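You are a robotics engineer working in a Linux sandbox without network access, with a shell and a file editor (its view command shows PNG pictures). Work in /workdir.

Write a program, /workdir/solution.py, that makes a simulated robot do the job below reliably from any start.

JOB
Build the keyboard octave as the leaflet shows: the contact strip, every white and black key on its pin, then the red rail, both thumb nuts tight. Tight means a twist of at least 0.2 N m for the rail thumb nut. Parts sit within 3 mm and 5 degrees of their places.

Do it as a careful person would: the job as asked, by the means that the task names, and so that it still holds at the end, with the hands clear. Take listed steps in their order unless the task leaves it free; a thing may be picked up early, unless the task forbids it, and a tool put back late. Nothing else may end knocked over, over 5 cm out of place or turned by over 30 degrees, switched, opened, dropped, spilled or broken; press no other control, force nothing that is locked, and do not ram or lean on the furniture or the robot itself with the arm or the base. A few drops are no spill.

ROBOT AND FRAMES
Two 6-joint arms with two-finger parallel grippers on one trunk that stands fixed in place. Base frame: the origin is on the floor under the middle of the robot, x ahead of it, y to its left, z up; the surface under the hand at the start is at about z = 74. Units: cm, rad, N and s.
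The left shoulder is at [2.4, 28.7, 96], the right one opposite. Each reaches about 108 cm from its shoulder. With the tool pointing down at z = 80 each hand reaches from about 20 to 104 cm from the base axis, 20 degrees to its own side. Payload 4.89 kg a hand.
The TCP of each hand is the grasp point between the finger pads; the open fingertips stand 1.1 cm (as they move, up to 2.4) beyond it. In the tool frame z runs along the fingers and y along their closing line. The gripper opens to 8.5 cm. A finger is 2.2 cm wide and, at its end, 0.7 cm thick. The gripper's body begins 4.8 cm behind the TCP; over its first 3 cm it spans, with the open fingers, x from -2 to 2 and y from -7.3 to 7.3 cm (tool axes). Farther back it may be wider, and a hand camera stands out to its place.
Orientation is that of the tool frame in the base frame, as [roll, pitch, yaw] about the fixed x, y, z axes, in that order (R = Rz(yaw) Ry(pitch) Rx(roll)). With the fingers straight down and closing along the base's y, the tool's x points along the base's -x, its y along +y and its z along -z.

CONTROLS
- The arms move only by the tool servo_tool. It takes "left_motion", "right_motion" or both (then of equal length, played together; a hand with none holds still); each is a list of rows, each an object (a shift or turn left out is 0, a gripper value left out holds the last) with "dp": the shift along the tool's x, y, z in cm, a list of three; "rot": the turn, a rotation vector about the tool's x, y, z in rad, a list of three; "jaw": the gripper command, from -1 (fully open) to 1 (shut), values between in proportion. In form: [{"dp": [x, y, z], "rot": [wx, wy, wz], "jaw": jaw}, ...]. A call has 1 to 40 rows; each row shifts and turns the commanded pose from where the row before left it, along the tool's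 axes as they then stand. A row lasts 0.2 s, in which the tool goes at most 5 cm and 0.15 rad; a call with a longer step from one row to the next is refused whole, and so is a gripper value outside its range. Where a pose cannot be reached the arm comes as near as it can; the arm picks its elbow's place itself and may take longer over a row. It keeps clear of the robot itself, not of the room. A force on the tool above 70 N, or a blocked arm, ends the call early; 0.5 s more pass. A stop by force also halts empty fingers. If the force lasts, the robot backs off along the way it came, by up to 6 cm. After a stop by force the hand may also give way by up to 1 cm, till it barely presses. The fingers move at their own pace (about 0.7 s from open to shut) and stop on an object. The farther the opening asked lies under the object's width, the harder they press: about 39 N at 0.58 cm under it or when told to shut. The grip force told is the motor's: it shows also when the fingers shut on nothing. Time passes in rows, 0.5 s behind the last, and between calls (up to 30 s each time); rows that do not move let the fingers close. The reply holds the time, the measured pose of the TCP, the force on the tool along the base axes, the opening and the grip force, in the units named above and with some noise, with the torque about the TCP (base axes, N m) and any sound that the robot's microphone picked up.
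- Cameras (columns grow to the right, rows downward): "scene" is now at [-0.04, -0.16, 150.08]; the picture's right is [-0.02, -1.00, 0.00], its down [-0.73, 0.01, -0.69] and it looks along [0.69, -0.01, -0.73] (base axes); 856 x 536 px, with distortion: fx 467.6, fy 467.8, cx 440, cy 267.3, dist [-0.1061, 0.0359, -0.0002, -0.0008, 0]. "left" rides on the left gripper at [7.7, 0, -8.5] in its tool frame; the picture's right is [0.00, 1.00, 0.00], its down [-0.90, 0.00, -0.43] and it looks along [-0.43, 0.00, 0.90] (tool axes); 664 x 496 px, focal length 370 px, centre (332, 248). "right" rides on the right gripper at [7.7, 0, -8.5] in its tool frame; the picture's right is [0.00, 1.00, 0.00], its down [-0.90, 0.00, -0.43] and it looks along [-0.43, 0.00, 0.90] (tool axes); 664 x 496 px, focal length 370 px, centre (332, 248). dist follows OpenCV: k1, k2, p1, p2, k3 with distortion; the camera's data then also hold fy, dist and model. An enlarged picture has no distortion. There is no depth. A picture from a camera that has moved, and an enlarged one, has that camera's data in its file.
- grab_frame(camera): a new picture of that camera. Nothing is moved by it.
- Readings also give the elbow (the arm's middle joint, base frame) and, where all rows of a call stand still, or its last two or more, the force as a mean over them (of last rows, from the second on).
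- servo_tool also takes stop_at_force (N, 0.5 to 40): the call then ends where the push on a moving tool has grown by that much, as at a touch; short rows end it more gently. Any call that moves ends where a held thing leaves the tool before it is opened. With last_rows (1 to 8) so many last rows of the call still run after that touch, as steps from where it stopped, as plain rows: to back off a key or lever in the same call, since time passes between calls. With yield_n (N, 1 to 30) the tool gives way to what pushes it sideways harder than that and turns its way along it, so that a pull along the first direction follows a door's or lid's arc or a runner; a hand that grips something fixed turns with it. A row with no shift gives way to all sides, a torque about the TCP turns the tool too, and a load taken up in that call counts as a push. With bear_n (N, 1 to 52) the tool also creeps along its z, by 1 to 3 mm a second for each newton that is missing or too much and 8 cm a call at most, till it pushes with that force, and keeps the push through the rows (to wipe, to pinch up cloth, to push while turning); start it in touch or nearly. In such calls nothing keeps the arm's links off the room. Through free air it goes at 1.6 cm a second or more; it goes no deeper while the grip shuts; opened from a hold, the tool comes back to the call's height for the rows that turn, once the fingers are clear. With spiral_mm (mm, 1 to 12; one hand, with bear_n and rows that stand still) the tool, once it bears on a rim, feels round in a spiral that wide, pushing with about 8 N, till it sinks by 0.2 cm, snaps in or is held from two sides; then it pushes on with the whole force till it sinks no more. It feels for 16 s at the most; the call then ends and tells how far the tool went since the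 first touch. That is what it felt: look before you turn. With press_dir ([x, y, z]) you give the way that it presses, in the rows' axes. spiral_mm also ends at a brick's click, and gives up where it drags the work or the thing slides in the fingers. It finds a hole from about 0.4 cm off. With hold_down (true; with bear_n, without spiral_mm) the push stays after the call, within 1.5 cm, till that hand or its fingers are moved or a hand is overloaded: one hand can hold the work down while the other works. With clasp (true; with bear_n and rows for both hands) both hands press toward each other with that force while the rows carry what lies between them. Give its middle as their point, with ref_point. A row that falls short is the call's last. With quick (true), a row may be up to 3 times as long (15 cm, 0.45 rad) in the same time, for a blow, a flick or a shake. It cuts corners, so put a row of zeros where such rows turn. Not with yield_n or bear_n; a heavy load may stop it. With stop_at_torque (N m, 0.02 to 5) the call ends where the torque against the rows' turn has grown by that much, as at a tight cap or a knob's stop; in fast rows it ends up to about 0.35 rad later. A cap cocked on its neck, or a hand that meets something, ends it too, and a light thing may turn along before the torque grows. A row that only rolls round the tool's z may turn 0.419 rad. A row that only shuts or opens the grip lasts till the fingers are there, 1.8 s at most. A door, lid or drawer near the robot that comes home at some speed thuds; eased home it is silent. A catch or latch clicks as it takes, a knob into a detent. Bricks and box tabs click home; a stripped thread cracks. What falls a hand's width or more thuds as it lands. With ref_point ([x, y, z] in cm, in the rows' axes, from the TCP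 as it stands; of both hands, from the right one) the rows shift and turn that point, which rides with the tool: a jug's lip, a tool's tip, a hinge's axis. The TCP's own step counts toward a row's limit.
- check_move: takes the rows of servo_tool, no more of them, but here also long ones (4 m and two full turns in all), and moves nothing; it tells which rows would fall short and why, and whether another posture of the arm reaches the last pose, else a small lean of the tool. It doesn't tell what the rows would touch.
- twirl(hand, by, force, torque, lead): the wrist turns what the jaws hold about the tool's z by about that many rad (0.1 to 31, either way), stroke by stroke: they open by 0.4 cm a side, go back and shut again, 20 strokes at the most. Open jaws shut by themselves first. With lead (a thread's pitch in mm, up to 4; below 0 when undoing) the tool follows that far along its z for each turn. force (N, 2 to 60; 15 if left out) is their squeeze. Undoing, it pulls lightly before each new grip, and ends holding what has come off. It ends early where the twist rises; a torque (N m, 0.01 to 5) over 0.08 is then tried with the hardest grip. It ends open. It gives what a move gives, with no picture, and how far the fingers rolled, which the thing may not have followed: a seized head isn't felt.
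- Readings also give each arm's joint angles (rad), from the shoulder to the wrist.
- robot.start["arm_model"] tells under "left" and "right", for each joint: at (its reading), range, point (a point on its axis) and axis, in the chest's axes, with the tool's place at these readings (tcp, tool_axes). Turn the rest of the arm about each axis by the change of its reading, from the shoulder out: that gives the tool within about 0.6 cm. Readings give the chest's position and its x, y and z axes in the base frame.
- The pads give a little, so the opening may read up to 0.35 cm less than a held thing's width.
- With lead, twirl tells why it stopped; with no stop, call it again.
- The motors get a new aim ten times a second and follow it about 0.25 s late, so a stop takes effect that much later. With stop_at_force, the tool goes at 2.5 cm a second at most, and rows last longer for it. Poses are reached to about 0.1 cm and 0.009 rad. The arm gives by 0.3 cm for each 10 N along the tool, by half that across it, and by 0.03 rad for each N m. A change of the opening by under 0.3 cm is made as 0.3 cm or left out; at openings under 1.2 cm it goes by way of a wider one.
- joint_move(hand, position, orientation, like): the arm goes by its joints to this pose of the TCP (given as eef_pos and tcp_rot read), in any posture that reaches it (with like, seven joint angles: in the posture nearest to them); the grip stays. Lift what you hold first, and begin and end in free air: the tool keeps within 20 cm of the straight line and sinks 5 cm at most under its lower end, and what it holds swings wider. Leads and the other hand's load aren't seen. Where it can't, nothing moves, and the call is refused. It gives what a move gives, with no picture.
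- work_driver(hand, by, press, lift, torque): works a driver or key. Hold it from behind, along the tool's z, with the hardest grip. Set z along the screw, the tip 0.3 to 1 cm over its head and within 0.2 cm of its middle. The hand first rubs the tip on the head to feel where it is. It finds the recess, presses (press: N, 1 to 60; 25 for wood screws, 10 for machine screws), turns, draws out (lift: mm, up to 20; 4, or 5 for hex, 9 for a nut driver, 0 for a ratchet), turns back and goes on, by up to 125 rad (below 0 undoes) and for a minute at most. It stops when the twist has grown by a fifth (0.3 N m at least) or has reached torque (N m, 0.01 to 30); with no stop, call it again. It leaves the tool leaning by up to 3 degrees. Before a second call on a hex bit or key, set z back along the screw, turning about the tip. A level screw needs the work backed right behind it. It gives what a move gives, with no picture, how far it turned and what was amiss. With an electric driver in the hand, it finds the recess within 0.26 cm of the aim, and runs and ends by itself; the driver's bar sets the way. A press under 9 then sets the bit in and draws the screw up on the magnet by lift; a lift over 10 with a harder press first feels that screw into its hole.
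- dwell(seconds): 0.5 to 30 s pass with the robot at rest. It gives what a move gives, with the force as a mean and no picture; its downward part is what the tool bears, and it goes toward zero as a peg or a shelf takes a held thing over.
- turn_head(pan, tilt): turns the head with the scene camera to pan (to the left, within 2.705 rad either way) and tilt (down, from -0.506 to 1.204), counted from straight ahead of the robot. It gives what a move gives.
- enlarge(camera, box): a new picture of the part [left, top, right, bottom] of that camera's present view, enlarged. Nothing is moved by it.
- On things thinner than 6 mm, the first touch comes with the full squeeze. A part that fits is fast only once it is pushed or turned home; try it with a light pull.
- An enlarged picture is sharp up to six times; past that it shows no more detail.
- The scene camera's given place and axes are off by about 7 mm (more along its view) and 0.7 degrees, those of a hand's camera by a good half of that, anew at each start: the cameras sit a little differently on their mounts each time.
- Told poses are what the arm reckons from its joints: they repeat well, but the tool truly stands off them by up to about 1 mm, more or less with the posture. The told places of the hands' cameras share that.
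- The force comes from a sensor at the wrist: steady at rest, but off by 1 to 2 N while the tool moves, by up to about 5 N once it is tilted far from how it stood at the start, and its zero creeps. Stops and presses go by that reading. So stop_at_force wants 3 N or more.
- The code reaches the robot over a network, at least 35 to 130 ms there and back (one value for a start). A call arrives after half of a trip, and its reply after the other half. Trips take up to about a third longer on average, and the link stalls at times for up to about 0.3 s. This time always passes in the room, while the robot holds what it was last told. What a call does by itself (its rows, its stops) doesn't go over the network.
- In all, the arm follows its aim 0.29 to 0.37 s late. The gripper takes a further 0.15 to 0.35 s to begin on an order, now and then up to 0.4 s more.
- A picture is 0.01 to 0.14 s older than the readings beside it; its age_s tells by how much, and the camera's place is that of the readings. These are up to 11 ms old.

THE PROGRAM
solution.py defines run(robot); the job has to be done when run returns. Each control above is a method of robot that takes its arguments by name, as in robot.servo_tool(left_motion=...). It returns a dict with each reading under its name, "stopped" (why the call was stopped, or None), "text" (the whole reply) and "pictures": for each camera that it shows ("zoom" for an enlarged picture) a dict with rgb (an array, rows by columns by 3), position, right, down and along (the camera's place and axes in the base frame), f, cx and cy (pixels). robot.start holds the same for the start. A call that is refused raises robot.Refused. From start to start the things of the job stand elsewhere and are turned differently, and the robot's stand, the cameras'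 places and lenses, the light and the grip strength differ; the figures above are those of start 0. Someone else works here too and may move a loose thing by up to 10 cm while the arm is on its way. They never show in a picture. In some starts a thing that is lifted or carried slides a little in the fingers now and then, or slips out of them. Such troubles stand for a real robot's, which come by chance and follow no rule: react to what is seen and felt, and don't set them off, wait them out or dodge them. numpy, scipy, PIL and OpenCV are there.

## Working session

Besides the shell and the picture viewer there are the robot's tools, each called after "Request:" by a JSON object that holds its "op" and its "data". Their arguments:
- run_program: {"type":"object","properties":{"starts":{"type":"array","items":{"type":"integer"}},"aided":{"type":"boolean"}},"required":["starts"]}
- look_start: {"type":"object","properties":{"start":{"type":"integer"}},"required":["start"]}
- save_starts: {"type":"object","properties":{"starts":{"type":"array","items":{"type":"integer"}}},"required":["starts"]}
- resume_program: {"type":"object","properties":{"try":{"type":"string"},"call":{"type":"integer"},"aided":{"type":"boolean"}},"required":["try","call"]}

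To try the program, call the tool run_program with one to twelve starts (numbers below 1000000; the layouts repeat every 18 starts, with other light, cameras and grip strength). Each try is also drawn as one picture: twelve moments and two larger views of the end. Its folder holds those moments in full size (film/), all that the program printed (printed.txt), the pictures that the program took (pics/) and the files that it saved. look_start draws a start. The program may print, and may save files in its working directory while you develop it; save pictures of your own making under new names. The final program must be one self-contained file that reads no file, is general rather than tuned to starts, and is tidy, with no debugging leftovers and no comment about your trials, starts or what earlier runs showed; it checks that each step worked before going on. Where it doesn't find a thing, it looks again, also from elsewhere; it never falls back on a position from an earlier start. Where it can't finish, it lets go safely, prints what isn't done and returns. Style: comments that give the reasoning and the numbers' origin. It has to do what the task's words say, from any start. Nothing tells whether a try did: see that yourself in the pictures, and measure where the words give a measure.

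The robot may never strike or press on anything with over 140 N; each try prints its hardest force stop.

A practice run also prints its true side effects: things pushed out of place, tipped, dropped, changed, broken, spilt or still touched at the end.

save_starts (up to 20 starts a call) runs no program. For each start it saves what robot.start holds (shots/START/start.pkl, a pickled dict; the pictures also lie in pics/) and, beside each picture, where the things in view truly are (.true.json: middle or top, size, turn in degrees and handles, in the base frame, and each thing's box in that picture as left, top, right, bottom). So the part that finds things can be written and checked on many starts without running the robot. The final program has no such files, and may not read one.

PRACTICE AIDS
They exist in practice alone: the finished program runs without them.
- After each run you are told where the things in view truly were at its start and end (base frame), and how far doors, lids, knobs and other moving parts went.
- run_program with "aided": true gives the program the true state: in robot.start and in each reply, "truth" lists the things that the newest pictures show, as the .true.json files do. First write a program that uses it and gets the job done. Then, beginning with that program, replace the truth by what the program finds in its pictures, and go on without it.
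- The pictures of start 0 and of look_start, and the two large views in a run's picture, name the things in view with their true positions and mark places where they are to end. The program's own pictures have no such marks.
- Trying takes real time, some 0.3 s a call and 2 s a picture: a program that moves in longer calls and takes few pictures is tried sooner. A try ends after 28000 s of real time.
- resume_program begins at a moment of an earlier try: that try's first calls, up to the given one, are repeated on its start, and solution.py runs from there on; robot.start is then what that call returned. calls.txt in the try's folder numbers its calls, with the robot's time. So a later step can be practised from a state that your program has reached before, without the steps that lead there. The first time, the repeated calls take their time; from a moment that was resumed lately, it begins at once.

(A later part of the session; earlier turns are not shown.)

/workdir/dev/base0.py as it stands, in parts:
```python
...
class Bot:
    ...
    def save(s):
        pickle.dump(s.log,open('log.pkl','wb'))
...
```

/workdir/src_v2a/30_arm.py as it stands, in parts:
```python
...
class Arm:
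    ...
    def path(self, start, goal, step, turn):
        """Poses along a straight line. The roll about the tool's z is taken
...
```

```bash
cd /workdir && python - <<'EOF'
import glob, os
from PIL import Image, ImageDraw
tiles=[]
for s in range(1015,1027):
    fs=sorted(glob.glob(f'runs/026_start{s}/pics/*.png'), key=lambda f:int(os.path.basename(f).split('_')[0]))
    hand=[f for f in fs if 'scene' not in f and 'zoom' not in f]
    print(s,len(fs),[os.path.basename(f) for f in fs[-4:]])
    im=Image.open(fs[-1]).convert('RGB'); im.thumbnail((480,360))
    t=Image.new('RGB',(480,360)); t.paste(im,(0,0)); ImageDraw.Draw(t).text((4,4),str(s),fill=(255,255,0)); tiles.append(t)
M=Image.new('RGB',(480*4,360*3))
for i,t in enumerate(tiles): M.paste(t,((i%4)*480,(i//4)*360))
M.save('/tmp/ends026.png')
EOF
```

```text
1015 145 ['481_right.png', '482_zoom.png', '486_right.png', '487_zoom.png']
1016 136 ['427_right.png', '428_zoom.png', '432_right.png', '433_zoom.png']
1017 132 ['423_left.png', '424_zoom.png', '429_left.png', '430_zoom.png']
1018 136 ['424_right.png', '425_zoom.png', '429_right.png', '430_zoom.png']
1019 141 ['457_left.png', '458_zoom.png', '462_left.png', '463_zoom.png']
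1020 133 ['436_right.png', '437_zoom.png', '441_right.png', '442_zoom.png']
1021 165 ['513_left.png', '514_zoom.png', '518_left.png', '519_zoom.png']
1022 152 ['496_right.png', '497_zoom.png', '502_right.png', '503_zoom.png']
1023 153 ['495_left.png', '496_zoom.png', '500_left.png', '501_zoom.png']
1024 149 ['494_left.png', '495_zoom.png', '499_left.png', '500_zoom.png']
1025 136 ['419_left.png', '420_zoom.png', '424_left.png', '425_zoom.png']
1026 142 ['448_right.png', '449_zoom.png', '453_right.png', '454_zoom.png']
```

View /tmp/ends026.png

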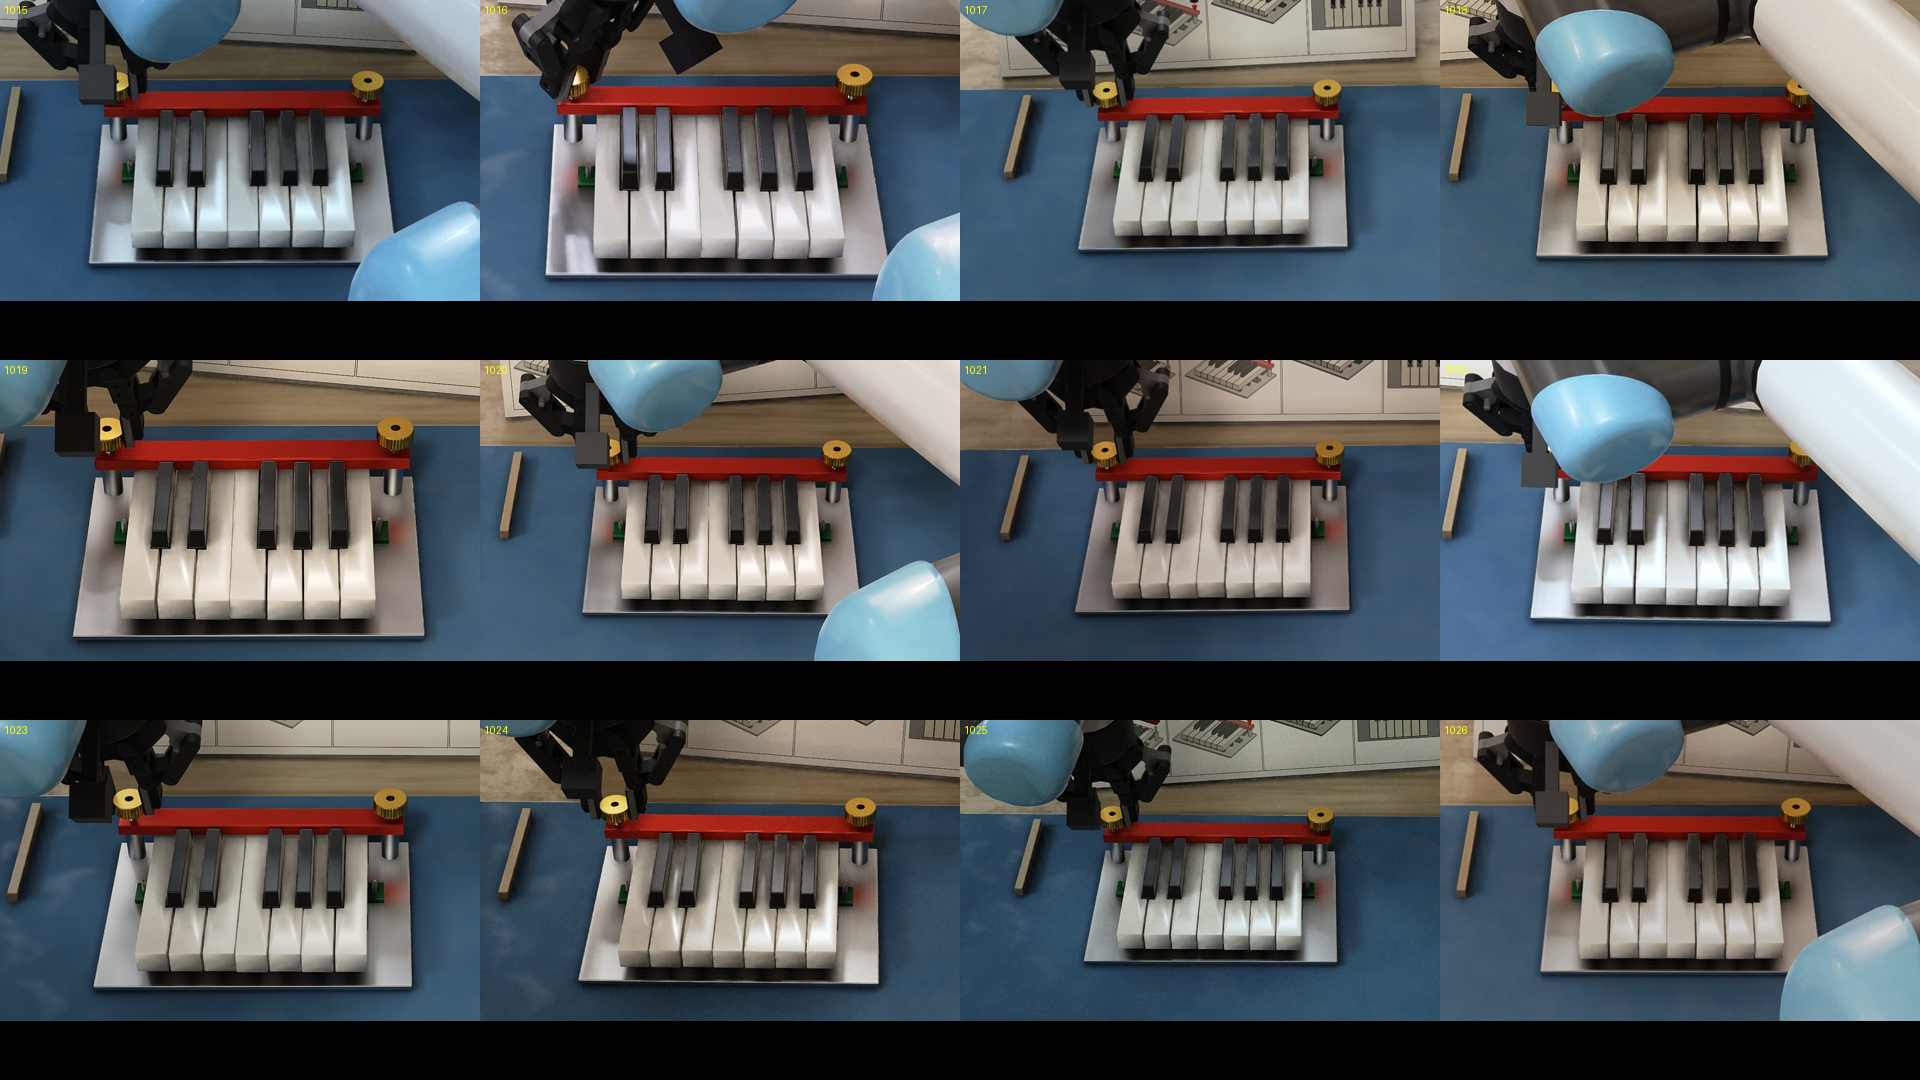

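```bash
cd /workdir && sed -n 1,40p solution.py && echo ... && sed -n 1640,1802p solution.py; cmp solution.py runs/026_start1026/solution.py && echo same-as-run
```

```text
"""Build the keyboard octave: contact strip, white keys, black keys, rail, thumb nuts.

The head camera finds the chassis, on which both hand cameras are then calibrated.
Every loose part is identified from two close views, looked at once more before
it is gripped, measured in the fingers, lowered onto its pins by touch and pressed
home. A key that lies on its side is passed from hand to hand; one that lies
awkwardly is first laid on the mat. The nuts are tightened by the wrist's torque.
A part that has been moved, missed or dropped is searched for and taken anew.
"""

import itertools
from contextlib import suppress
from dataclasses import dataclass
from functools import lru_cache, partial
from typing import Callable

import cv2
import numpy as np
from numpy.linalg import inv, norm
from scipy.optimize import least_squares
from scipy.spatial import ConvexHull, KDTree
from scipy.spatial.transform import Rotation


class Trouble(Exception):
    """A step did not work out; the caller looks again or gives up."""


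# ----------------------------------------------------------------------------
# Poses are 4 x 4 matrices; lengths are in cm and angles in rad.
# ----------------------------------------------------------------------------

def rigid(shift=(0, 0, 0), turn=(0, 0, 0)):
    pose = np.eye(4)
    pose[:3, :3] = cv2.Rodrigues(np.array(turn, float))[0]
    pose[:3, 3] = shift
    return pose


def rot_x(angle):
...
        """Run the nut down in strokes, and tighten it in small steps once it resists."""
        arm, grip, start, end, turn = stroke_plan(self.bench, self.arms, seat)
        nut, middle = self.bench.in_seat(seat), (start + end) / 2

        def tool(angle):
            """The hand at a heading about the stud; it sinks with the thread as it turns."""
            return raised(nut.pose, PITCH * (angle - end) / (2 * np.pi)) @ rot_z(angle) @ grip.pose

        def swing(begin, goal, **options):
            angles = np.linspace(begin, goal, int(abs(goal - begin) / turn) + 2)[1:]
            return arm.play([tool(angle) for angle in angles], origin=tool(begin), **options)

        def take_hold():
            arm.move(tool(start), rest=0)
            arm.set_jaws(0)
            if arm.opening < 1:     # no more than the stud
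                self.bench.filled.remove(seat)
                self.doubt(Part(NUT, nut.pose, NUTS))
                raise Trouble(f"the {seat.name} is not on its stud")

        def go_back():
            arm.set_jaws(NUT_OPENING)
            swing(middle + wrap(heading(inv(nut.pose) @ arm.pose @ inv(grip.pose)) - middle), start)

        def tighten():
            """The most twist that the nut takes. The pads roll up to 0.7 rad on its knurl before they bite."""
            idle, twists = arm.twist(nut.middle), []
            take_hold()
            for angle in np.arange(start, max(start - 1.3, end + 0.07), -0.07):
                swing(angle, angle - 0.07)
                twists.append(arm.twist(nut.middle) - idle)
                if twists[-1] > TIGHT:
                    break
            go_back()
            return max(twists)

        self.travel(arm, raised(tool(start), 3.5), NUT_OPENING)
        arm.feel(tool(start), force=5, step=0.4)
        if norm(difference(arm.pose, tool(start))[:3]) > 0.3:
            raise Trouble(f"something is in the way of the {seat.name}")
        # The nut has 6.3 turns to go; the rest is for what the pads lose in each stroke.
        for _ in range(int(10 * 2 * np.pi / (start - end))):
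            take_hold()
            resisted = swing(start, end, stop_at_torque=0.15)
            go_back()
            twist = tighten() if resisted else 0
            if twist > TIGHT - 0.06:
                if self.press_home(arm, seat, tool(start)) > 0.3:
                    raise Trouble(f"the {seat.name} binds above the rail")
                print(f"The {seat.name} is tight at {twist:.2f} N m.")
                self.bench.tight.append(seat)
                return
        raise Trouble(f"the {seat.name} does not get tight")

    def fit_one(self, family):
        """Bring one part of the family into its seat, or one step nearer to it."""
        bench = self.bench
        parts = sorted((part for part in bench.loose if part.family is family),
                       key=lambda part: norm(part.middle - bench.chassis.middle))
        if self.doubted or not parts:
            return self.survey(family)
        surplus = [part for part in parts if sum(other.shape is part.shape for other in parts)
                   > sum(seat.shape is part.shape for seat in bench.open_seats(family))]
        for part in surplus:
            self.doubt(part)
        if surplus:
            raise Trouble(f"one {family.name} has been taken for another kind")
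        # What has fallen onto the chassis is in the way of the rest, so it comes first.
        parts = [part for part in bench.loose if bench.is_over_chassis(part.middle)] or parts
        plans = (direct_plan(bench, self.arms, part, bench.obstacles(part)) for part in parts if part.family is family)
        plan = next(filter(None, plans), None)
        if plan is None:
            return self.prepare(parts)
        pick, seat, place = plan
        arm = pick.arm
        self.pick_up(pick)
        tool = self.insert(arm, seat, place)
        self.let_go(arm, RELEASE)
        if abs(self.press_home(arm, seat, tool) - seat.proud) > 0.3:
            self.doubt(pick.part)
            raise Trouble(f"the {seat.name} did not go down")
        bench.filled.append(seat)

    def draw_back(self):
        """Lift both hands off the work, after noting what they no longer hold."""
        for arm in self.arms:
            arm.note(self.robot.dwell(seconds=0.5))
            if arm.load and arm.opening < self.grip.width - 0.5:
                self.doubt(arm.load)
                arm.load = None
            if not arm.load and 0.5 < arm.opening < FULL_OPEN - 1:
                arm.set_jaws(arm.opening + 0.6)
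            if arm.pose[2, 3] < TABLE_Z + 13:
                arm.play(arm.route([raised(arm.pose, 3)], 1, 0.1))

    def recover(self):
        """Get both hands empty, and make sure of the chassis."""
        self.draw_back()
        if self.bench:
            view = self.head_view(self.bench.area())
            self.follow_chassis(view)
            for arm in self.arms:
                if arm.load:
                    self.put_down(arm, view)

    def next_step(self):
        """What is to be done next in the leaflet's order, or None."""
        if self.bench is None:
            return self.find_bench
        for seat in SEATS:
            if seat not in self.bench.filled:
                return lambda: self.fit_one(seat.family)
            if seat.family is NUTS and seat not in self.bench.tight:
                return lambda: self.screw_down(seat)
        return None

    def clock(self):
        return max(arm.reply["clock"] for arm in self.arms)

    def build(self):
        """Work through the leaflet, for as long as it gets on."""
        left, deadline, shaken = None, np.inf, False
        while self.clock() < deadline:
            try:
                if shaken:
                    self.recover()
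                shaken, step = False, self.next_step()
                if step is None:
                    return
                step()
            except (Trouble, self.robot.Refused) as trouble:
                print("Setback:", trouble)
                shaken = True
            if left is None or len(self.undone()) < left:
                left, deadline = len(self.undone()), self.clock() + PATIENCE

    def undone(self):
        filled, tight = (self.bench.filled, self.bench.tight) if self.bench else ((), ())
        return ([seat.name for seat in SEATS if seat not in filled]
                + ["tightening the " + seat.name for seat in SEATS if seat.family is NUTS and seat not in tight])

    def leave(self):
        """End with the hands empty and clear. What cannot be laid on the mat is set down where it is."""
        with suppress(Trouble):
            if self.undone():
                self.recover()
        for arm in self.arms:
            with suppress(Trouble):
                if arm.load:
                    arm.feel(raised(arm.pose, TABLE_Z - arm.pose[2, 3]), force=4, step=0.4)
                    self.let_go(arm, 0.5)
                    arm.move(raised(arm.pose, 5))
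                self.park(arm)


def run(robot):
    job = Job(robot)
    try:
        job.build()
    finally:
        job.leave()
        undone = job.undone()
        print("Not done: " + ", ".join(undone) if undone else "The octave is built and both nuts are tight.")
same-as-run
```

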